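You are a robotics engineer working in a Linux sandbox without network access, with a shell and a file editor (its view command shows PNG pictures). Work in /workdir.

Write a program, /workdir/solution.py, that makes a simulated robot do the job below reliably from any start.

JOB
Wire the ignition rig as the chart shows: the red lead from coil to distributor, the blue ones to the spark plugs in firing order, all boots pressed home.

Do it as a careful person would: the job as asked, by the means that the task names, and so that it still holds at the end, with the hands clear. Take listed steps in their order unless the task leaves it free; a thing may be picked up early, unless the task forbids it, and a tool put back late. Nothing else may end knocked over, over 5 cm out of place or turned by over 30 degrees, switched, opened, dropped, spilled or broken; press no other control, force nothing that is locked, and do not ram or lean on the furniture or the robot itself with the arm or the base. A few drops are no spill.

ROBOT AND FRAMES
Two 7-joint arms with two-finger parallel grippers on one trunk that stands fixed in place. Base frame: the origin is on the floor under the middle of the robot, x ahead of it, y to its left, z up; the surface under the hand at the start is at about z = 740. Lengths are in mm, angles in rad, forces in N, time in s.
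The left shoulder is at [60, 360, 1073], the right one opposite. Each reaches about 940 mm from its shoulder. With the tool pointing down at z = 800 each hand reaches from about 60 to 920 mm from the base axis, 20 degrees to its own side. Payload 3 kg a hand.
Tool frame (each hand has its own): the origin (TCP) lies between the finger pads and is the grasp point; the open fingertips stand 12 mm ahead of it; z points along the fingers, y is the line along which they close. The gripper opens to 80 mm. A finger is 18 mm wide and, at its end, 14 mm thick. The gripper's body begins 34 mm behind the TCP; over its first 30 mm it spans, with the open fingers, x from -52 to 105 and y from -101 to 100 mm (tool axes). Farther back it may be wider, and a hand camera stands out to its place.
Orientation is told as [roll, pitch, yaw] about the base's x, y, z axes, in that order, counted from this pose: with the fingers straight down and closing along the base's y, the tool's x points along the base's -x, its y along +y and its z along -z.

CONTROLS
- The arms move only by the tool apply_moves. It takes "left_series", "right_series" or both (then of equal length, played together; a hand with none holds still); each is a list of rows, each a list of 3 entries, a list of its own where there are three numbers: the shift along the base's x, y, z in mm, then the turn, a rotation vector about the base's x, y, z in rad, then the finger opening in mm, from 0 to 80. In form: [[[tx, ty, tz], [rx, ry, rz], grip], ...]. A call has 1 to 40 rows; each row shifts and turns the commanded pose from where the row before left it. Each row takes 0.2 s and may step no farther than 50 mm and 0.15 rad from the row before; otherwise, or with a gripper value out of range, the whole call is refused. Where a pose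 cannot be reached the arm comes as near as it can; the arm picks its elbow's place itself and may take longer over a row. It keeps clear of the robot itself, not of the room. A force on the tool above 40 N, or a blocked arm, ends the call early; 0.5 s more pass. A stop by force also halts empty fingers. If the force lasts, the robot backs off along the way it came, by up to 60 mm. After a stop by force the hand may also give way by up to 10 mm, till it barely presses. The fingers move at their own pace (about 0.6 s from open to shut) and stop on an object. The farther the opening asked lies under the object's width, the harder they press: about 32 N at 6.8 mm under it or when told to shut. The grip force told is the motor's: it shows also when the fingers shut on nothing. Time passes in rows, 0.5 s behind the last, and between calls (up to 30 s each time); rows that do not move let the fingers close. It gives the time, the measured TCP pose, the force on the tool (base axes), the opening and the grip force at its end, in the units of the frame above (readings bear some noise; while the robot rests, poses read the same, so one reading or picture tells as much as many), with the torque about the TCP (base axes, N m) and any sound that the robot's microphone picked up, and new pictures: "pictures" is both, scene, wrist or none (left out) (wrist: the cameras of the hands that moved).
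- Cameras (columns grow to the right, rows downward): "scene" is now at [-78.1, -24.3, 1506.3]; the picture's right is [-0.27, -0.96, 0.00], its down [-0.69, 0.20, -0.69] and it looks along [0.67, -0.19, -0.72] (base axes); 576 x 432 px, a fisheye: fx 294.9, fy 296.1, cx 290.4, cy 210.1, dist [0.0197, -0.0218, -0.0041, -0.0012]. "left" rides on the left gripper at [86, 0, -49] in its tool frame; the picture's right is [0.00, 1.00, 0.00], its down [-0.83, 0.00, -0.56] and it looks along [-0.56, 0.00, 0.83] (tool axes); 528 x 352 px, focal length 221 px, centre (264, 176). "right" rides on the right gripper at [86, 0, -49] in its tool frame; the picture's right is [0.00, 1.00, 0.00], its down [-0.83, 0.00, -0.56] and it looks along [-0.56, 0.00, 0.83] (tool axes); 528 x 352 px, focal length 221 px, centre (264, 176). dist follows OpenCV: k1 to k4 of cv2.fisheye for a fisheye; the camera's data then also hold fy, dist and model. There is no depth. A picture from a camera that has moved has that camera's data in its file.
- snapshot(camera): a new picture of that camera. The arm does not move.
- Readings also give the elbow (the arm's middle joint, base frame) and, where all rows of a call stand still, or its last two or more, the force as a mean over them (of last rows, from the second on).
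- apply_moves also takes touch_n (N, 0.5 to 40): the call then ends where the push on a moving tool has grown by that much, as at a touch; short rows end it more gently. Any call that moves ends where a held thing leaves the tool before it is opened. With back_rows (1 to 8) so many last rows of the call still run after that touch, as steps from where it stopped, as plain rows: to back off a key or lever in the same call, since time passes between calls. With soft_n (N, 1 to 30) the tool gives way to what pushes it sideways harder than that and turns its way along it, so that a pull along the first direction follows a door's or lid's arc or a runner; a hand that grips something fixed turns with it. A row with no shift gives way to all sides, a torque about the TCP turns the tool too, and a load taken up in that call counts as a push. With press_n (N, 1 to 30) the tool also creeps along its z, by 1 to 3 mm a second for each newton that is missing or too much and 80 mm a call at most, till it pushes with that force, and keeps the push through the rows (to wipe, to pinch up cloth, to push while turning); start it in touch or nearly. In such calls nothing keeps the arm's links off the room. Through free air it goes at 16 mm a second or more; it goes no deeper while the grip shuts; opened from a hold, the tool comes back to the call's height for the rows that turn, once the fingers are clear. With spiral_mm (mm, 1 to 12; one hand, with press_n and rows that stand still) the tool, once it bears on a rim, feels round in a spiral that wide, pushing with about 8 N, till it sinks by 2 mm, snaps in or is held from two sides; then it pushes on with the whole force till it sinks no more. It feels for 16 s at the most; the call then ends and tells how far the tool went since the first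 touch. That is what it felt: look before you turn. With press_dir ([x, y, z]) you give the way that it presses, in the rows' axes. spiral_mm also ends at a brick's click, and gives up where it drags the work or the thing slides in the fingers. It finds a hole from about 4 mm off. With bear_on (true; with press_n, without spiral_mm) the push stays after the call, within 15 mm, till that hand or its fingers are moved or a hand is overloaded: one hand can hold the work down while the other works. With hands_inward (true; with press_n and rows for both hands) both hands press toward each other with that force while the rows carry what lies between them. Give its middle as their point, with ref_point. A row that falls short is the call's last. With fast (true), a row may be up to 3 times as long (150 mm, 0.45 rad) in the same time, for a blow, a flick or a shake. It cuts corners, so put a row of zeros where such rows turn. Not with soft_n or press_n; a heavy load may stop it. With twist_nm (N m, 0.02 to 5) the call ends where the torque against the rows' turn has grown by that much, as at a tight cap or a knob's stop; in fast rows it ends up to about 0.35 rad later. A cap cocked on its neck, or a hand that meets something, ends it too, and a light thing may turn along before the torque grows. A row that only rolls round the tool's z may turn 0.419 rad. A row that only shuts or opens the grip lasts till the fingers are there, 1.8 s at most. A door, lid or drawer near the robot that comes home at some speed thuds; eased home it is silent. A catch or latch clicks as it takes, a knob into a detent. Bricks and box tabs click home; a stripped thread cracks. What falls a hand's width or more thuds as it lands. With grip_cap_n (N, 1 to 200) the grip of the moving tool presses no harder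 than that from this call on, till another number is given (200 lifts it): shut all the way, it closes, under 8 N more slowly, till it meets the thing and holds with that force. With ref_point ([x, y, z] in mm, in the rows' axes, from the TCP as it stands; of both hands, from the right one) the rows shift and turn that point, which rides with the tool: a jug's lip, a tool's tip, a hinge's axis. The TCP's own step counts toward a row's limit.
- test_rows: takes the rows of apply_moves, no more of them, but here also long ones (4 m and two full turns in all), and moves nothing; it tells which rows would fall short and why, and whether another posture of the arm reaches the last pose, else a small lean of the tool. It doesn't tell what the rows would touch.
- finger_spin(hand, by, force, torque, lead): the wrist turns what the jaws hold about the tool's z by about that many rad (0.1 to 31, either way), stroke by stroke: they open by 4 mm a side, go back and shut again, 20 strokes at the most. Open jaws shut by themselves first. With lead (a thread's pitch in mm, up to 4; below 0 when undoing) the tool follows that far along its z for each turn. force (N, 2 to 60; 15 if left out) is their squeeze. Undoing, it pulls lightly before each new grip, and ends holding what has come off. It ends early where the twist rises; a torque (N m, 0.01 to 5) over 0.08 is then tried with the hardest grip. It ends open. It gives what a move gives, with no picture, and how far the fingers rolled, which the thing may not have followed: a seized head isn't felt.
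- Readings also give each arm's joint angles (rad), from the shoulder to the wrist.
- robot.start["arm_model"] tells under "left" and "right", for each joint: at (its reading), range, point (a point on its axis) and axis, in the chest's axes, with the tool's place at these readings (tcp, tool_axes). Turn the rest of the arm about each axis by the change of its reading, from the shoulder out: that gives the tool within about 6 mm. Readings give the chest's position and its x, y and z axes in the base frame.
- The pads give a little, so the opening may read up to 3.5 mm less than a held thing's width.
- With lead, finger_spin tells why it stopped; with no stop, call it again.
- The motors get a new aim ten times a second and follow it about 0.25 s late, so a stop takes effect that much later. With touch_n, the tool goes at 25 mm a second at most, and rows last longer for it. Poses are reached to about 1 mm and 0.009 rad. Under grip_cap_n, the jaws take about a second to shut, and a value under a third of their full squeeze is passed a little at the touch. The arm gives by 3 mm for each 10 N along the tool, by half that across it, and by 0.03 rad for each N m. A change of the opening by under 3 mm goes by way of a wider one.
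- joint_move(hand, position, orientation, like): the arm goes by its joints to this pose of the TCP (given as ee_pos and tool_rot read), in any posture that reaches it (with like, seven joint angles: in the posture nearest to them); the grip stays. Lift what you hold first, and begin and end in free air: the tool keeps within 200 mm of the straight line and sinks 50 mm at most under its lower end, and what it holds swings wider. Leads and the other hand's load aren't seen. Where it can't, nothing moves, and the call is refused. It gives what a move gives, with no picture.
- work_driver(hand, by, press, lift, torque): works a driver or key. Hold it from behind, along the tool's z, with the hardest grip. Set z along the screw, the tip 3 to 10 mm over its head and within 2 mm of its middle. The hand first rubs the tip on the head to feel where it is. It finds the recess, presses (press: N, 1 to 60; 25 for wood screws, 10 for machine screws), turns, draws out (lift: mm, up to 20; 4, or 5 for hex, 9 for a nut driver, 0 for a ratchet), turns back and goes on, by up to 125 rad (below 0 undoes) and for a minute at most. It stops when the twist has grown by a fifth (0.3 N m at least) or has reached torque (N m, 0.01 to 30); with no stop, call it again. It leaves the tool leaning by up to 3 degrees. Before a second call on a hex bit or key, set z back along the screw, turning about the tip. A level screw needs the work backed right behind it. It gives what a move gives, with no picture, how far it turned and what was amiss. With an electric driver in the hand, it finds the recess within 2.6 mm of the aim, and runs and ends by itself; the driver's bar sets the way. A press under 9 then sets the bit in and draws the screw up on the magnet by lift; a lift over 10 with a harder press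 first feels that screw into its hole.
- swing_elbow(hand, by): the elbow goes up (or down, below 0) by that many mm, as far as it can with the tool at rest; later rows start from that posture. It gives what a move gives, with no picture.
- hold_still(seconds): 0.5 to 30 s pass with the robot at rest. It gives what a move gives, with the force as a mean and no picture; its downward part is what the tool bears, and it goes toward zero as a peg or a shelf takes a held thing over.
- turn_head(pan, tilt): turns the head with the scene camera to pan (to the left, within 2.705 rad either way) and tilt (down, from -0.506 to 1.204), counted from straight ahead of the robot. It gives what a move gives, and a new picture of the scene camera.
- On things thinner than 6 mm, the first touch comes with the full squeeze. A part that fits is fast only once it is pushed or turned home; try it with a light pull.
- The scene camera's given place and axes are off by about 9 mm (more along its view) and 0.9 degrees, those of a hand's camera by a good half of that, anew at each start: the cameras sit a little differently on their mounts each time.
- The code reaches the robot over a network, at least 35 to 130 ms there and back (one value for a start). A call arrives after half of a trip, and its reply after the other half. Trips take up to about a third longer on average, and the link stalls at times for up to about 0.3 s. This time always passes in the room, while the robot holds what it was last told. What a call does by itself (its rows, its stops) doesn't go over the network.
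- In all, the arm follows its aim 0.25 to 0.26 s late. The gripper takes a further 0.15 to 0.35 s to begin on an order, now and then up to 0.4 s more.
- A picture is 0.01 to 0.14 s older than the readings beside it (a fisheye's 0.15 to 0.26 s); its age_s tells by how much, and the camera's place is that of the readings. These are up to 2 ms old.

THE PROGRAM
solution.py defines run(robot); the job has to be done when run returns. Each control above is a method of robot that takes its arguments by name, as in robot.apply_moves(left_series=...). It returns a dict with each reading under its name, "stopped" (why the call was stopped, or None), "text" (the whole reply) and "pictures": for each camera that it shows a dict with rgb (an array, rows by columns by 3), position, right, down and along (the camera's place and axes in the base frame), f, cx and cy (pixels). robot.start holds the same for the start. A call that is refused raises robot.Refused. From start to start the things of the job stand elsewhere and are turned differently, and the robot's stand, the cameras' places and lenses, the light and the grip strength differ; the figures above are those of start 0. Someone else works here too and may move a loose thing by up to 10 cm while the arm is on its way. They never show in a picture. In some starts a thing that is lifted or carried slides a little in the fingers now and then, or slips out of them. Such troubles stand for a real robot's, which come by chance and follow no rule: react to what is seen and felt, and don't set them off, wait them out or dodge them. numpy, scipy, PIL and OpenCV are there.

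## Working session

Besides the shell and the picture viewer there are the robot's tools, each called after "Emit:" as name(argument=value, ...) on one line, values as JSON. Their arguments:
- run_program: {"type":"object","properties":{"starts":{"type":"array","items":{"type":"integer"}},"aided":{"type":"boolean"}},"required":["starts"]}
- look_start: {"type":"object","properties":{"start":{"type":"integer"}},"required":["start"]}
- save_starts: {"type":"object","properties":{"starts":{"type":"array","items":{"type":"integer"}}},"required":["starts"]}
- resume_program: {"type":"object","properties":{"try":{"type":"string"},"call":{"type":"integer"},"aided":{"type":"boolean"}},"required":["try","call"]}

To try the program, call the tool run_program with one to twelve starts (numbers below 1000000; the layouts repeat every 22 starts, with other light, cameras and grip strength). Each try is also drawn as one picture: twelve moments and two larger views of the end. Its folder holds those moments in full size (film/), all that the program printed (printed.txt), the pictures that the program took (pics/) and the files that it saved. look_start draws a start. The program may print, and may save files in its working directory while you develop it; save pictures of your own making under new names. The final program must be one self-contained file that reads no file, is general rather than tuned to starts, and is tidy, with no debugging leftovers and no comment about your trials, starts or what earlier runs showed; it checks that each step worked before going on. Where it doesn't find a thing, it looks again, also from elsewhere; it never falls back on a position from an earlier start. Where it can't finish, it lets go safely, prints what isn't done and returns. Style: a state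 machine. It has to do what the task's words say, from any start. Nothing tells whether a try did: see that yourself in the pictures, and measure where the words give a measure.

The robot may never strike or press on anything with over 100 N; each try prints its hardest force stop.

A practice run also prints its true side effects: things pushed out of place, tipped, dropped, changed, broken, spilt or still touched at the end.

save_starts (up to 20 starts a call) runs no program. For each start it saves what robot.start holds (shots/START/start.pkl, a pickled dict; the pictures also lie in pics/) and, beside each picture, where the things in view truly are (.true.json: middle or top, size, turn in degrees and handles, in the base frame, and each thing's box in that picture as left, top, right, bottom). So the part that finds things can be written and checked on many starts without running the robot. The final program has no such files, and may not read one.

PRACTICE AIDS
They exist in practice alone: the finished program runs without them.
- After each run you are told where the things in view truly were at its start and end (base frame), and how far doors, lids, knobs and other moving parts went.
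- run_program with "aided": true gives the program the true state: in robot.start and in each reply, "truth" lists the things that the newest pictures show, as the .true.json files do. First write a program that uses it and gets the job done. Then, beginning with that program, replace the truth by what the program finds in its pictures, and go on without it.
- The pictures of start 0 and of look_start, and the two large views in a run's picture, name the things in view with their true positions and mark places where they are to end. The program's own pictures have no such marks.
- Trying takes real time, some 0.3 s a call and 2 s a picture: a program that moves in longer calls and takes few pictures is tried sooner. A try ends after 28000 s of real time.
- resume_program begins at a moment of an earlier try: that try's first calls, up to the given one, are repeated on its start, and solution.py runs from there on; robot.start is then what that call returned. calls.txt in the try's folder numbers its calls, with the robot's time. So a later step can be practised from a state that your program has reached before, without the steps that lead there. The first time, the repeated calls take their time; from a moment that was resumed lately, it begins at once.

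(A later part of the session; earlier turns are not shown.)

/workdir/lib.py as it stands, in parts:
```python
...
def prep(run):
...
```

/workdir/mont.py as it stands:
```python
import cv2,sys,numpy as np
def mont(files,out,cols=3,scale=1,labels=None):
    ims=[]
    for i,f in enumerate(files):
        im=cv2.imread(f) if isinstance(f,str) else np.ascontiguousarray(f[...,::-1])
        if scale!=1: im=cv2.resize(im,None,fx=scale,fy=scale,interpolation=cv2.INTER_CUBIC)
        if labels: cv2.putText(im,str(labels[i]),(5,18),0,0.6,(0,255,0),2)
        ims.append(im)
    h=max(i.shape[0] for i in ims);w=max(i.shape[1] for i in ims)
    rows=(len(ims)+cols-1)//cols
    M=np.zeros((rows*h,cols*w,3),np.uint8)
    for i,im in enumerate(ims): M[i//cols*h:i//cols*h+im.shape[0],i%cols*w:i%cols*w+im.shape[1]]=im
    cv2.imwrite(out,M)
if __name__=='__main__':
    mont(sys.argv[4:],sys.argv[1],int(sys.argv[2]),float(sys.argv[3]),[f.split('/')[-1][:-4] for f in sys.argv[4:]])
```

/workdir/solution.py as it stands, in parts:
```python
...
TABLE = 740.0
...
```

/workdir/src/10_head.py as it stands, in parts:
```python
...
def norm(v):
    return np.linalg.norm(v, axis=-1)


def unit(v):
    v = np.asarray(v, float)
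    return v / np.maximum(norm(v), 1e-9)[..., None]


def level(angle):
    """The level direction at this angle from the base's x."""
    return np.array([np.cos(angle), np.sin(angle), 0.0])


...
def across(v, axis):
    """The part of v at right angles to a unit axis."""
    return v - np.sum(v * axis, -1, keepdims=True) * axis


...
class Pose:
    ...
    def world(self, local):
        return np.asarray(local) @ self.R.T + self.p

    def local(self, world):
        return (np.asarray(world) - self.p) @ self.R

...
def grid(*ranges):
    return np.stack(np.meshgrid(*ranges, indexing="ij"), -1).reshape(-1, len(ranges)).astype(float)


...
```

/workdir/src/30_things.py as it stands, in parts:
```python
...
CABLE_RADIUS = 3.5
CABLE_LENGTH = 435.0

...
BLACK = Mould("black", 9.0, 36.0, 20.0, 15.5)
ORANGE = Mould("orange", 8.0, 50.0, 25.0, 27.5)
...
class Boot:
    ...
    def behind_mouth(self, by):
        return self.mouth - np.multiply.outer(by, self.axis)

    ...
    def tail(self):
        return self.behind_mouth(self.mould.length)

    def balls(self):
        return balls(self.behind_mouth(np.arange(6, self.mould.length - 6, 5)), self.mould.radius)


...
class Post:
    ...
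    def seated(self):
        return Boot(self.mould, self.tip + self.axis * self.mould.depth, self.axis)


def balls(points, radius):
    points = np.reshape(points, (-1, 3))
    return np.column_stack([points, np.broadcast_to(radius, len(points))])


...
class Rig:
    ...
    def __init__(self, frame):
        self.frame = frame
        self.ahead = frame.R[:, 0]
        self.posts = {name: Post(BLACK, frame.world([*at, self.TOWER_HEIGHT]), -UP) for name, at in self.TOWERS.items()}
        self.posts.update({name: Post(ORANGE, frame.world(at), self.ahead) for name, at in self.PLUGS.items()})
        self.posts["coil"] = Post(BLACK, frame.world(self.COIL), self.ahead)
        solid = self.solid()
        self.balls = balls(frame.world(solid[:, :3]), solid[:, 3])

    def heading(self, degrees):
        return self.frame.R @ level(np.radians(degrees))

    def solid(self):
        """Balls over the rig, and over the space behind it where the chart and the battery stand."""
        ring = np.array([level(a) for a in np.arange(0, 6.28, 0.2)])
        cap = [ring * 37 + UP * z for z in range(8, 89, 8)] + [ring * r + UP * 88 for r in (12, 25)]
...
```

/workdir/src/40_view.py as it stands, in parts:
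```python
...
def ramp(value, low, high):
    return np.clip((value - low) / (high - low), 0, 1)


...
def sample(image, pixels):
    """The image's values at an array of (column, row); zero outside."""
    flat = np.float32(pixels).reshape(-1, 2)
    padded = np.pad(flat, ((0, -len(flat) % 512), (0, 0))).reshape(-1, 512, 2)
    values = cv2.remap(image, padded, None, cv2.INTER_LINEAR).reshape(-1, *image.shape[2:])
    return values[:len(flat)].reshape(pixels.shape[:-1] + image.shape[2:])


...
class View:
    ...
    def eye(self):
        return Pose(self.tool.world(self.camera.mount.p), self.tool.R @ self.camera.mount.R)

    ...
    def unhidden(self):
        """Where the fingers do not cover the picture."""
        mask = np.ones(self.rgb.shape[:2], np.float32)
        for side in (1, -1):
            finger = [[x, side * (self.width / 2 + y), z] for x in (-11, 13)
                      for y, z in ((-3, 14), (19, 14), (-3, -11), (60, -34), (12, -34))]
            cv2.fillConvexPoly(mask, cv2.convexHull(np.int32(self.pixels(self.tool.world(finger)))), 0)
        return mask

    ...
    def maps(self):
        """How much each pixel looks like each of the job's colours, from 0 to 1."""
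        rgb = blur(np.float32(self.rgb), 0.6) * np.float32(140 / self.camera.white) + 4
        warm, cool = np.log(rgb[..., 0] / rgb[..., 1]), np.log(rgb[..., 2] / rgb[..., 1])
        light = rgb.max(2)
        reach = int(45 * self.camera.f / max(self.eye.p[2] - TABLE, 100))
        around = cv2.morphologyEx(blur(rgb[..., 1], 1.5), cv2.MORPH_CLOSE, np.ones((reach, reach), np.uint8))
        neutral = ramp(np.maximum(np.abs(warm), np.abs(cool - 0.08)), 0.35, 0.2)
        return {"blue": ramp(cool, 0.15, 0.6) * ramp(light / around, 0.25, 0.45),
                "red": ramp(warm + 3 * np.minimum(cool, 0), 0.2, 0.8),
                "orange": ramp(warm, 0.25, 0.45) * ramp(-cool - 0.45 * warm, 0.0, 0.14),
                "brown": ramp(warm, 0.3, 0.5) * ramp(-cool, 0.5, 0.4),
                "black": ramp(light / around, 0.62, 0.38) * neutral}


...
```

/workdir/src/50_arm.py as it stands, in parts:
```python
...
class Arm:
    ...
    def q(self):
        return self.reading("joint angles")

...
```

View /workdir/v/a.png

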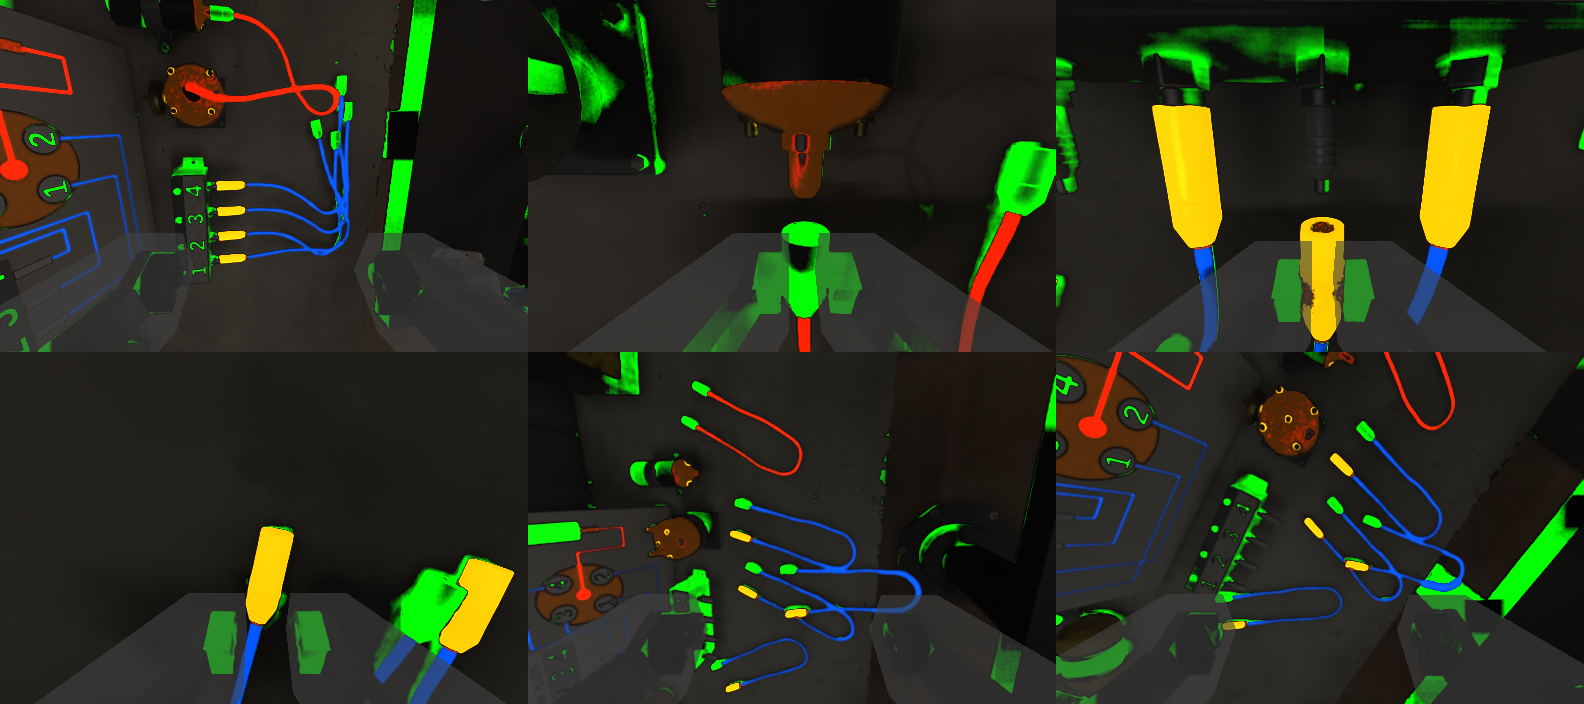

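View /workdir/v/b.png

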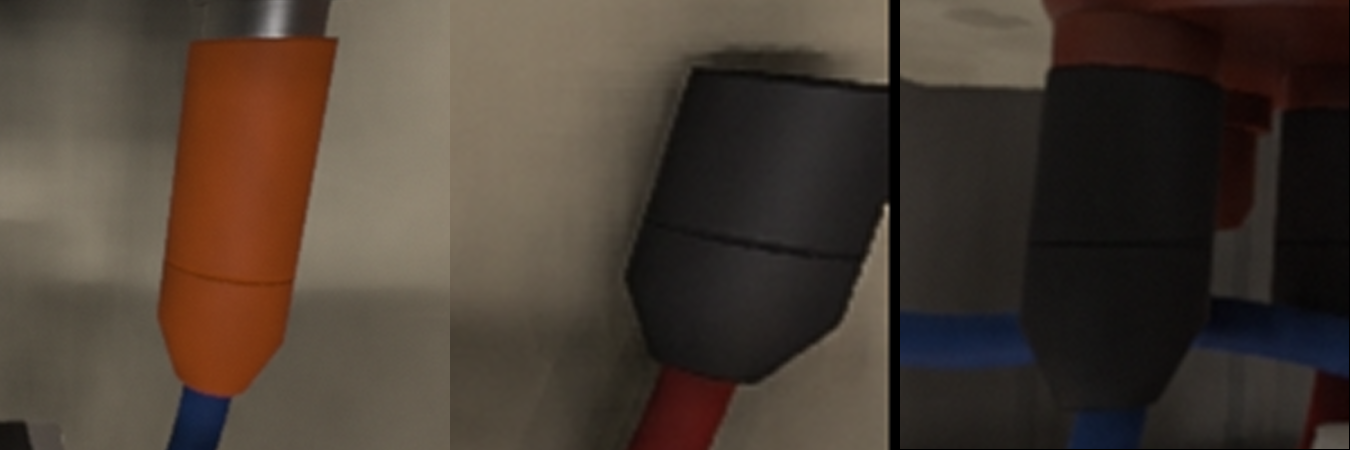

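```bash
cd /workdir && python3 - <<'E'
s=open('src/40_view.py').read()
s=s.replace("for x in (-11, 13)","for x in (-11, 11)").replace("((-3, 14), (19, 14), (-3, -11), (60, -34), (12, -34))","((-2, 13), (17, 13), (-2, -11), (42, -34), (12, -34))")
s=s.replace("ramp(light / around, 0.62, 0.38) * neutral","ramp(light / around + warm - cool, 0.58, 0.28) * neutral")
s=s.replace("np.abs(cool - 0.08)), 0.35, 0.2)","np.abs(cool - 0.1)), 0.3, 0.17)").replace('ramp(cool, 0.15, 0.6) * ramp(light / around, 0.25, 0.45)','ramp(cool, 0.17, 0.6)')
open('src/40_view.py','w').write(s)
E
cat > src/45_scene.py <<'E'


# ---------------------------------------------------------------- finding boots and cables

def outline(mould, mouths, axes, eye, grown):
    """Points on the outlines, as seen from `eye`, of boots that are larger all round by `grown`."""
    mouths, axes = mouths[:, None], axes[:, None]
    sideways = unit(np.cross(axes, mouths - eye))
    outward = np.cross(sideways, axes) * -np.sign(np.sum(axes * (mouths - eye), -1, keepdims=True))
    back = np.linspace(2, mould.length - 2, 9)[:, None]
    radius = np.interp(back, [mould.length - 9, mould.length], [mould.radius, 4.9]) + grown
    angle = np.linspace(0.5, np.pi - 0.5, 6)[:, None]
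    rim = np.cos(angle) * sideways + np.sin(angle) * outward
    return np.concatenate([mouths - back * axes + radius * sideways, mouths - back * axes - radius * sideways,
                           mouths + grown * axes + (mould.radius + grown / 2) * rim,
                           mouths - (mould.length + grown) * axes - 4.9 * rim[:, 1:-1]], 1)


def climb(score, spread, rounds=10):
    """The change, of about this spread, that scores best; score(changes, progress) rates many at once."""
    random, best, spread = np.random.default_rng(0), np.zeros(len(spread)), np.diag(np.square(spread, dtype=float))
    for step in range(rounds):
        tried = random.multivariate_normal(best, spread, 200)
        elite = tried[np.argsort(score(tried, step / (rounds - 1)))[-25:]]
        best, spread = elite.mean(0), 0.2 * spread + 0.8 * (elite - best).T @ (elite - best) / len(elite)
    return best, float(score(best[None], 1)[0])


class Scene:
    """What several views show together."""

    STEP = 6.0
    BENDS = np.vstack([[0, 0]] + [size * level(a)[:2] for size, count in ((0.07, 6), (0.18, 8), (0.36, 8))
                                  for a in np.arange(count) * 2 * np.pi / count + size])

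    def __init__(self, views):
        self.views = views

    def support(self, colour, points):
        """The share of the views that show this colour at each point."""
        total, count = 0, 0
        for view in self.views:
            pixels = np.float32(view.pixels(points))
            seen = sample(view.unhidden, pixels)
            total, count = total + seen * sample(view.maps[colour], pixels), count + seen
        return total / np.maximum(count, min(len(self.views), 2))

    def contrast(self, mould, mouths, axes, blurred=0.0):
        """How sharply the views show the outlines of these boots, from 0 to 1."""
        total, count = 0, 1e-6
        for view in self.views:
            scale = max(view.scale(mouths[0]), 0.1)
            inner, outer = (view.pixels(outline(mould, mouths, axes, view.eye.p, way * max(1.5 / scale, 4 * blurred)))
                            for way in (-1, 1))
            image, seen = view.maps[mould.colour], scale * sample(view.unhidden, outer.mean(0))
            total, count = total + (sample(image, inner) - sample(image, outer)) @ seen, count + seen.sum()
        return total / count

    def fit(self, guess, spread=3.0):
        """The boot that fits the views best near a guess, and how well."""
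        mould = guess.mould

        def changed(x):
            axes = unit(guess.axis + across(x[:, 3:], guess.axis))
            return guess.middle + x[:, :3] + axes * mould.length / 2, axes

        def score(x, progress):
            mouths, axes = changed(x)
            lowest = mouths[:, 2] - np.maximum(axes[:, 2], 0) * (mould.length - 9) - mould.radius
            return self.contrast(mould, mouths, axes, 1 - progress) - 0.02 * np.maximum(TABLE - lowest, 0)

        x, quality = climb(score, [spread] * 3 + [0.15] * 3, 12)
        mouths, axes = changed(x[None])
        return Boot(mould, mouths[0], axes[0]), quality

    def cable_at(self, boot):
        """The colour of a boot's cable, and how clearly it shows."""
        around = across(grid(*[(-2, 0, 2)] * 3), boot.axis)
        points = boot.behind_mouth(boot.mould.length + np.array([5, 9, 13]))[:, None] + around
        return max(((colour, self.support(colour, points).max(1).mean()) for colour in ("blue", "red")),
                   key=lambda option: option[1])

    def loose_boots(self, rig):
        """All boots that lie on the table, each with the colour of its cable."""
        cells = rig.frame.world(grid(range(-420, 130, 3), range(-560, 710, 3), (9, 20)))
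        cells = cells[rig.tree.query(cells, distance_upper_bound=12)[0] > 11]
        axes = np.array([level(a) for a in np.arange(24) * np.pi / 12])
        found = []
        for mould in (ORANGE, BLACK):
            middles = cells[self.support(mould.colour, cells) > 0.6]
            half = mould.length / 2

            def along(colour, offsets):
                points = middles[:, None, None] + np.array(offsets)[:, None] * axes[:, None]
                return self.support(colour, points).mean(2)

            if not len(middles):
                continue
            cable = np.maximum(*(along(colour, [-half - 6, -half - 12]) for colour in ("blue", "red")))
            scores = along(mould.colour, np.linspace(4 - half, half - 4, 5)) ** 2 * np.minimum(cable, 0.4 + cable / 5)
            while scores.max() > 0.15:
                i, j = np.unravel_index(scores.argmax(), scores.shape)
                boot, quality = self.fit(Boot(mould, middles[i] + half * axes[j], axes[j]))
                scores[norm(middles - middles[i]) < 12] = 0
                colour, clear = self.cable_at(boot)
                if quality > 0.25 and clear > 0.3 and all(norm(boot.middle - other.middle) > 13 for other, _ in found):
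                    found.append((boot, colour))
                    boot.dbg = quality, clear
                    scores[cdist(middles[:, :2], boot.balls()[:, :2]).min(1) < 12] = 0
        return found

    def trace(self, colour, boot, floor):
        """The best of the ways that a boot's cable may take: their points and what each costs."""
        points, ways, costs = boot.tail[None], -boot.axis[None], np.zeros(1)
        paths = points[:, None]
        steps = round(CABLE_LENGTH / self.STEP)
        for step in range(steps + 4):
            first = unit(np.cross(ways, [0.01, 0.02, 1]))
            ways = unit(ways[:, None] + self.BENDS @ np.stack([first, np.cross(ways, first)], 1))
            points = points[:, None] + self.STEP * ways
            shown = [self.support(name, points) for name, due in ((colour, step < steps + 2), ("black", step >= steps - 3))
                     if due]
            sunk = np.maximum(floor(points) + CABLE_RADIUS - 0.5 - points[..., 2], 0)
            costs = costs[:, None] + (1 - np.max(shown, 0)) ** 2 * 2 + 4 * (self.BENDS ** 2).sum(1) + 0.3 * sunk
            points, ways, costs = points.reshape(-1, 3), ways.reshape(-1, 3), costs.ravel()
            order = np.argsort(costs)[:4000]
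            cells = np.round((points[order] + 10 * ways[order]) / 2.5) @ [1, 1e3, 1e6]
            keep = order[np.sort(np.unique(cells, return_index=True)[1])[:400]]
            points, ways, costs = points[keep], ways[keep], costs[keep]
            paths = np.concatenate([paths[keep // len(self.BENDS)], points[:, None]], 1)
        return paths, costs
E
python3 - <<'E'
s=open('/workdir/src/30_things.py').read()
s=s.replace('''solid[:, 3])

''','''solid[:, 3])
        self.tree = cKDTree(self.balls[:, :3])

    def floor(self, points):
        """The height under which nothing lies at these points."""
        return TABLE - np.maximum(self.NEAR_EDGE - 10 - self.frame.local(points)[..., 0], 0) * 2

''',1)
open('/workdir/src/30_things.py','w').write(s)
E
cat >> lib.py <<'E'
def cmp(b,T,C):
    t=min((t for t in T if 'boot' in t['name']),key=lambda t:norm(np.array(t['centre'])-b.middle))
    y=np.degrees(np.arctan2(b.axis[1],b.axis[0]))
    return '%s %s err %s yaw %.0f err %.1f tilt %.0f/%d'%(b.mould.colour[:3],(b.middle-C).round(),(b.middle-t['centre']).round(1),y,(y-t['yaw'])%180-90,np.degrees(np.arcsin(b.axis[2])),90-t['tilt'])
COL=[(255,255,0),(0,255,0),(255,0,255),(0,255,255),(255,255,255),(255,128,0)]
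def draw(v,paths,s=1.5):
    im=cv2.resize(v.rgb,None,fx=s,fy=s)
    for p,c in zip(paths,COL*3): cv2.polylines(im,[np.int32(((v.pixels(p)+.5)*s-.5)*16)],False,c,1,cv2.LINE_AA,4)
    return im
E
cat > t.py <<'E'
from lib import *
ims=[]
for r in ('016_start3','016_start8'):
    d=prep(r);rig=d['rig'];S=Scene([v for v in d['V'] if v.tag=='survey']);t=time.time();B=S.loose_boots(rig);print('t',time.time()-t);P=[]
    for b,c in B:
        print(c,cmp(b,d['truth'],rig.frame.p),np.round(b.dbg,2))
        if b.mould is ORANGE or c=='red':
            t=time.time();p,k=S.trace(c,b,rig.floor);P.append(p[0]);e=min((x for x,_ in B),key=lambda x:norm(x.middle-p[0,-1]))
            print('    ',k[0].round(1),k[-1].round(1),((p[0,-1]-e.middle)@e.axis).round(),norm(p[0,-1]-e.middle).round(),round(time.time()-t,2))
    ims.append(draw(S.views[1],P))
mont(ims,'v/a.png',2)
E
python3 t.py
```

```text
[706.89  -9.59 740.04] 0.30811945102545196
t 1.8248839378356934
blue ora [-234.  327.    8.] err [ 0.8 -0.3  0.3] yaw 15 err 0.7 tilt 1/0 [0.85 0.86]
     4.3 5.9 -9.0 9.0 0.37
blue ora [-121.  136.    8.] err [ 0.7 -0.  -0. ] yaw -2 err -0.5 tilt -0/0 [0.82 0.84]
     7.0 9.4 -10.0 10.0 0.37
blue ora [-91.  -1.   9.] err [ 1.1 -0.2  0.6] yaw 5 err -0.1 tilt -1/0 [0.85 0.92]
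     6.2 9.0 -11.0 12.0 0.36
blue ora [-125.  270.    8.] err [0.6 0.3 0. ] yaw -2 err -0.8 tilt 0/0 [0.81 0.88]
     7.0 9.1 -103.0 104.0 0.37
blue bla [-212.  265.   10.] err [ 1.  -0.1  1.2] yaw 15 err 0.6 tilt 8/0 [0.75 0.91]
blue bla [-121.  203.    9.] err [ 0.4 -0.6 -0. ] yaw -4 err -2.2 tilt -0/0 [0.82 0.88]
blue bla [-117.   69.    9.] err [ 0.2 -0.5 -0.2] yaw -4 err -2.8 tilt -0/0 [0.77 0.89]
blue bla [-80. -66.   8.] err [-0.8 -0.6 -0.6] yaw 4 err -1.0 tilt -0/0 [0.74 0.93]
red bla [-158. -180.    7.] err [-0.8 -0.6 -1.5] yaw 37 err 6.7 tilt 17/0 [0.63 0.56]
     17.8 19.2 -27.0 27.0 0.36
red bla [-191. -123.    8.] err [ 0.1 -0.2 -0.9] yaw 35 err 5.2 tilt 9/0 [0.65 0.77]
     16.8 18.0 -28.0 29.0 0.36
[ 757.1  -210.02  739.35] 0.27993914481765625
t 1.5780665874481201
blue ora [-59. 389.   8.] err [ 0.9  1.  -0.2] yaw 33 err 1.3 tilt -0/0 [0.74 0.89]
     14.3 17.5 -13.0 15.0 0.37
blue ora [-219.  156.   11.] err [-1.1 -0.5 -2.7] yaw 13 err -1.2 tilt 8/-4 [0.75 0.84]
     5.5 7.2 -8.0 8.0 0.36
blue ora [-97.   6.   7.] err [ 1.1 -0.  -1.3] yaw -14 err 0.3 tilt -0/0 [0.71 0.85]
     10.6 11.6 -117.0 117.0 0.37
blue ora [-107.  129.    7.] err [ 0.8 -0.4 -1.6] yaw -21 err -0.1 tilt 0/0 [0.68 0.74]
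     15.4 18.6 -11.0 12.0 0.37
blue bla [-200.   67.    8.] err [ 0.2 -0.1 -1.9] yaw 2 err -0.6 tilt 0/0 [0.76 0.82]
blue bla [-19. 336.   8.] err [ 0.4 -0.1 -1.8] yaw 33 err 1.2 tilt -0/0 [0.7  0.89]
blue bla [-107.  -60.    7.] err [ 0.  -0.  -2.9] yaw -15 err -1.4 tilt -0/0 [0.76 0.84]
blue bla [-123.   74.    8.] err [-0.2 -0.5 -2.1] yaw -20 err -0.0 tilt -0/0 [0.76 0.85]
red bla [ -29. -275.    8.] err [ 0.3 -1.  -1.9] yaw -27 err 1.7 tilt -0/0 [0.61 0.71]
     40.7 42.9 -26.0 26.0 0.35
red bla [   2. -217.    8.] err [ 0.5 -0.6 -1.9] yaw -29 err 0.3 tilt -0/0 [0.61 0.59]
     41.4 43.6 -27.0 27.0 0.36
```

View /workdir/v/a.png

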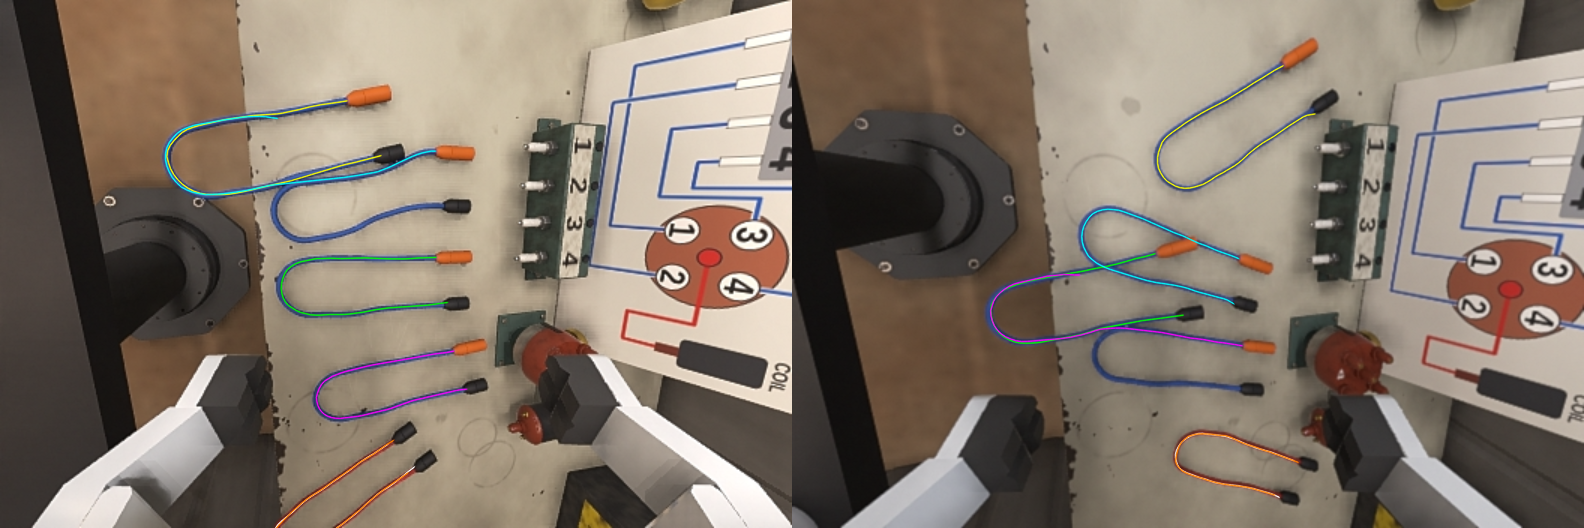

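```bash
cd /workdir && ls -d runs/* | tr '\n' ' '; for r in runs/015* runs/016* runs/018*; do echo $r $(stat -c %y $r/solution.py | cut -c12-19) $(stat -c %y $r/pics/* | sort | sed -n '1p;$p' | cut -c12-19) $(stat -c %y $r/film.png | cut -c12-19) $(tail -1 $r/calls.txt) $(ls $r/pics/*.png | wc -l); done; ls runs/018_start2/pics | head -5; cat runs/018_start2/pics/$(ls runs/018_start2/pics | grep json | sed -n 8p) | head -c 700; df -h . | tail -1
```

```text
runs/002_start0 runs/004_start0 runs/005_start0 runs/006_start0 runs/007_start0 runs/007_start1 runs/007_start4 runs/008_start2 runs/009_start2 runs/010_start2 runs/011_start2 runs/012_start2 runs/013_start2 runs/014_start2 runs/015_start2 runs/016_start3 runs/016_start8 runs/017_start2 runs/018_start2 runs/015_start2 16:15:48 00:00:00 00:00:00 00:00:00 58 88.5 s apply_moves 6
runs/016_start3 16:20:59 00:00:00 00:00:00 00:00:00 71 90.2 s joint_move 33
runs/016_start8 16:20:59 00:00:00 00:00:00 00:00:00 73 87.3 s joint_move 33
runs/018_start2 16:26:27 00:00:00 00:00:00 00:00:00 387 603.1 s snapshot 92
000_left.json
000_left.png
000_right.json
000_right.png
000_scene.json
{"position": [587.9, -38.6, 1029.7], "right": [0.8422, -0.4654, -0.2722], "down": [-0.4612, -0.8834, 0.0836], "along": [-0.2793, 0.0552, -0.9586], "f": 220.8, "cx": 264.0, "cy": 176.0, "age_s": 0.095}/dev/vda        252G  2.0G   80G   3% /
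```

```bash
cd /workdir && python3 - <<'E'
s=open('src/45_scene.py').read()
i=s.index('    def trace(')
s=s[:i]+'''    def trace(self, colour, boot, length, floor):
        """Ways that a boot's cable may take, to this length from the mouth: their points and what each costs."""
        points, ways, costs = boot.tail[None], -boot.axis[None], np.zeros(1)
        paths = points[:, None]
        for _ in range(round((length - boot.mould.length) / self.STEP)):
            first = unit(np.cross(ways, [0.01, 0.02, 1]))
            ways = unit(ways[:, None] + self.BENDS @ np.stack([first, np.cross(ways, first)], 1))
            points = points[:, None] + self.STEP * ways
            sunk = np.maximum(floor(points) + CABLE_RADIUS - 1 - points[..., 2], 0)
            costs = costs[:, None] + 2 * (1 - self.support(colour, points)) ** 2 + 4 * (self.BENDS ** 2).sum(1) + 0.3 * sunk
            points, ways, costs = points.reshape(-1, 3), ways.reshape(-1, 3), costs.ravel()
            keep = np.argsort(costs)
            keep = keep[costs[keep] < costs.min() + 12]
            keep = keep[first_in_cells(points[keep] + 10 * ways[keep], 2.5)]
            keep = np.union1d(keep[:150], keep[first_in_cells(points[keep] + 10 * ways[keep], 6)[:250]])
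            points, ways, costs = points[keep], ways[keep], costs[keep]
            paths = np.concatenate([paths[keep // len(self.BENDS)], points[:, None]], 1)
        return paths, costs - costs.min()


def first_in_cells(points, size):
    """The index of the first point in each cube of this size, in order."""
    return np.sort(np.unique(np.round(points / size) @ [1, 1e3, 1e6], return_index=True)[1])


def join(half, other):
    """The cost and the points of the best cable made of two traced halves."""
    (a, a_costs), (b, b_costs) = half, other
    a_ways, b_ways = unit(a[:, -1] - a[:, -2])[:, None], unit(b[:, -2] - b[:, -1])
    apart = b[:, -1] - a[:, -1, None]
    aside = norm(across(apart, unit(a_ways + b_ways)))
    costs = a_costs[:, None] + b_costs + (norm(apart) / 12) ** 2 + (aside / 4) ** 2 + 4 * norm(a_ways - b_ways) ** 2
    i, j = np.unravel_index(costs.argmin(), costs.shape)
    return costs[i, j], np.vstack([a[i, :-1], (a[i, -1] + b[j, -1]) / 2, b[j, -2::-1]])
'''
open('src/45_scene.py','w').write(s)
s=open('src/30_things.py').read()
s=s.replace("CABLE_LENGTH = 435.0","LEAD_LENGTH = 535.0  # from mouth to mouth")
open('src/30_things.py','w').write(s)
E
cat >> lib.py <<'E'
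def plan_view(paths,C,s=1.0,y0=450,y1=-350):
    im=np.full((int(500*s),int((y0-y1)*s),3),30,np.uint8)
    for x in range(-400,100,100): im[int((80-x)*s)]=70;cv2.putText(im,str(x),(0,int((80-x)*s)),0,.35,(200,200,200))
    for y in range(-300,y0,100): im[:,int((y0-y)*s)]=70;cv2.putText(im,str(y),(int((y0-y)*s),10),0,.35,(200,200,200))
    for p,c in zip(paths,COL*3):
        p=p-C;q=np.int32(np.column_stack([y0-p[:,1],80-p[:,0]])*s);cv2.polylines(im,[q],False,c,1,cv2.LINE_AA)
        for k in range(5,len(p),11): cv2.putText(im,'%d'%p[k,2],tuple(q[k].tolist()),0,.35,c)
    return im
E
cat > t.py <<'E'
from lib import *
ims=[]
for r,tag in (('016_start3','survey'),('016_start8','survey'),('018','s2'),('018','s3')):
    d=prep(r);rig=d['rig'];S=Scene([v for v in d['V'] if v.tag==tag]);B=S.loose_boots(rig);P=[]
    O=[b for b,c in B if b.mould is ORANGE];K=[b for b,c in B if b.mould is BLACK and c=='blue'];R=[b for b,c in B if c=='red']
    if r=='018':
        for b,c in B: print(c,cmp(b,d['truth']['s2'],rig.frame.p),np.round(b.dbg,2))
        O+=[rig.posts['plug %d'%i].seated() for i in (1,2,3,4)];R+=[rig.posts[n].seated() for n in('coil','centre')]
        if tag=='s3': K+=[rig.posts[n].seated() for n in('near left','far left')]
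    t=time.time();H={b:S.trace('red' if b in R else 'blue',b,LEAD_LENGTH/2,rig.floor) for b in O+K+R}
    J=[[join(H[a],H[b]) for b in K] for a in O];M=np.array([[j[0] for j in r_] for r_ in J]);print(M.round(1),time.time()-t)
    P=[J[i][j][1] for i,j in zip(*linear_sum_assignment(M))]+[join(H[R[0]],H[R[1]])[1]]
    ims.append(draw(S.views[1],P) if r!='018' else plan_view(P,rig.frame.p))
mont(ims,'v/a.png',2)
E
python3 t.py
```

```text
[706.89  -9.59 740.04] 0.30811945102545196
[[  1.4  70.8 180.6 690.9]
 [ 65.5  39.2   0.9 165.1]
 [338.8 265.1 109.3   0.9]
 [ 82.1   1.5  53.2 402.5]] 2.4242472648620605
[ 757.1  -210.02  739.35] 0.27993914481765625
[[405.    0.7 351.1  69.7]
 [  1.  419.   97.   72.8]
 [ 93.5 220.9   1.8  46.2]
 [137.7  69.  160.3   0.7]] 2.3178863525390625
[606.82 -59.68 740.05] 0.23738258077033608
blue bla [-256.  -36.    9.] err [ 0.2 -0.8  0. ] yaw -83 err 3.0 tilt -0/0 [0.64 0.91]
blue bla [-272.    7.   11.] err [ 0.4 -2.2  2.2] yaw -89 err -4.7 tilt 3/0 [0.6  0.79]
blue bla [-211.   43.    9.] err [ 0.6 -0.8 -0.4] yaw -72 err 1.8 tilt -0/1 [0.71 0.79]
blue bla [-251.   63.    9.] err [ 0.7 -2.1  0.1] yaw -83 err 2.1 tilt 1/0 [0.68 0.92]
[[27.7  4.1  0.7  2.8]
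 [31.3  9.6  1.9  0.8]
 [11.9  0.7  7.9 17.3]
 [ 1.2 14.2 32.  50.7]] 2.276545286178589
[606.82 -59.68 740.05] 0.23738258077033608
blue bla [-270.    8.    7.] err [ 2.8 -1.9 -2.3] yaw -89 err -4.6 tilt -0/0 [0.63 0.94]
blue bla [-243.   64.    9.] err [ 8.9 -0.6 -0.1] yaw -82 err 3.1 tilt -0/0 [0.64 0.95]
red bla [ -40. -119.   49.] err [-0.   1.6  4. ] yaw -25 err -24.5 tilt -38/0 [0.62 0.4 ]
[[172.3 102.4   1.8 101.1]
 [ 19.8   0.8   5.7  99.9]
 [  0.5  26.3   7.6 129.2]
 [557.8 527.2  62.7  30.2]] 1.7561109066009521
```

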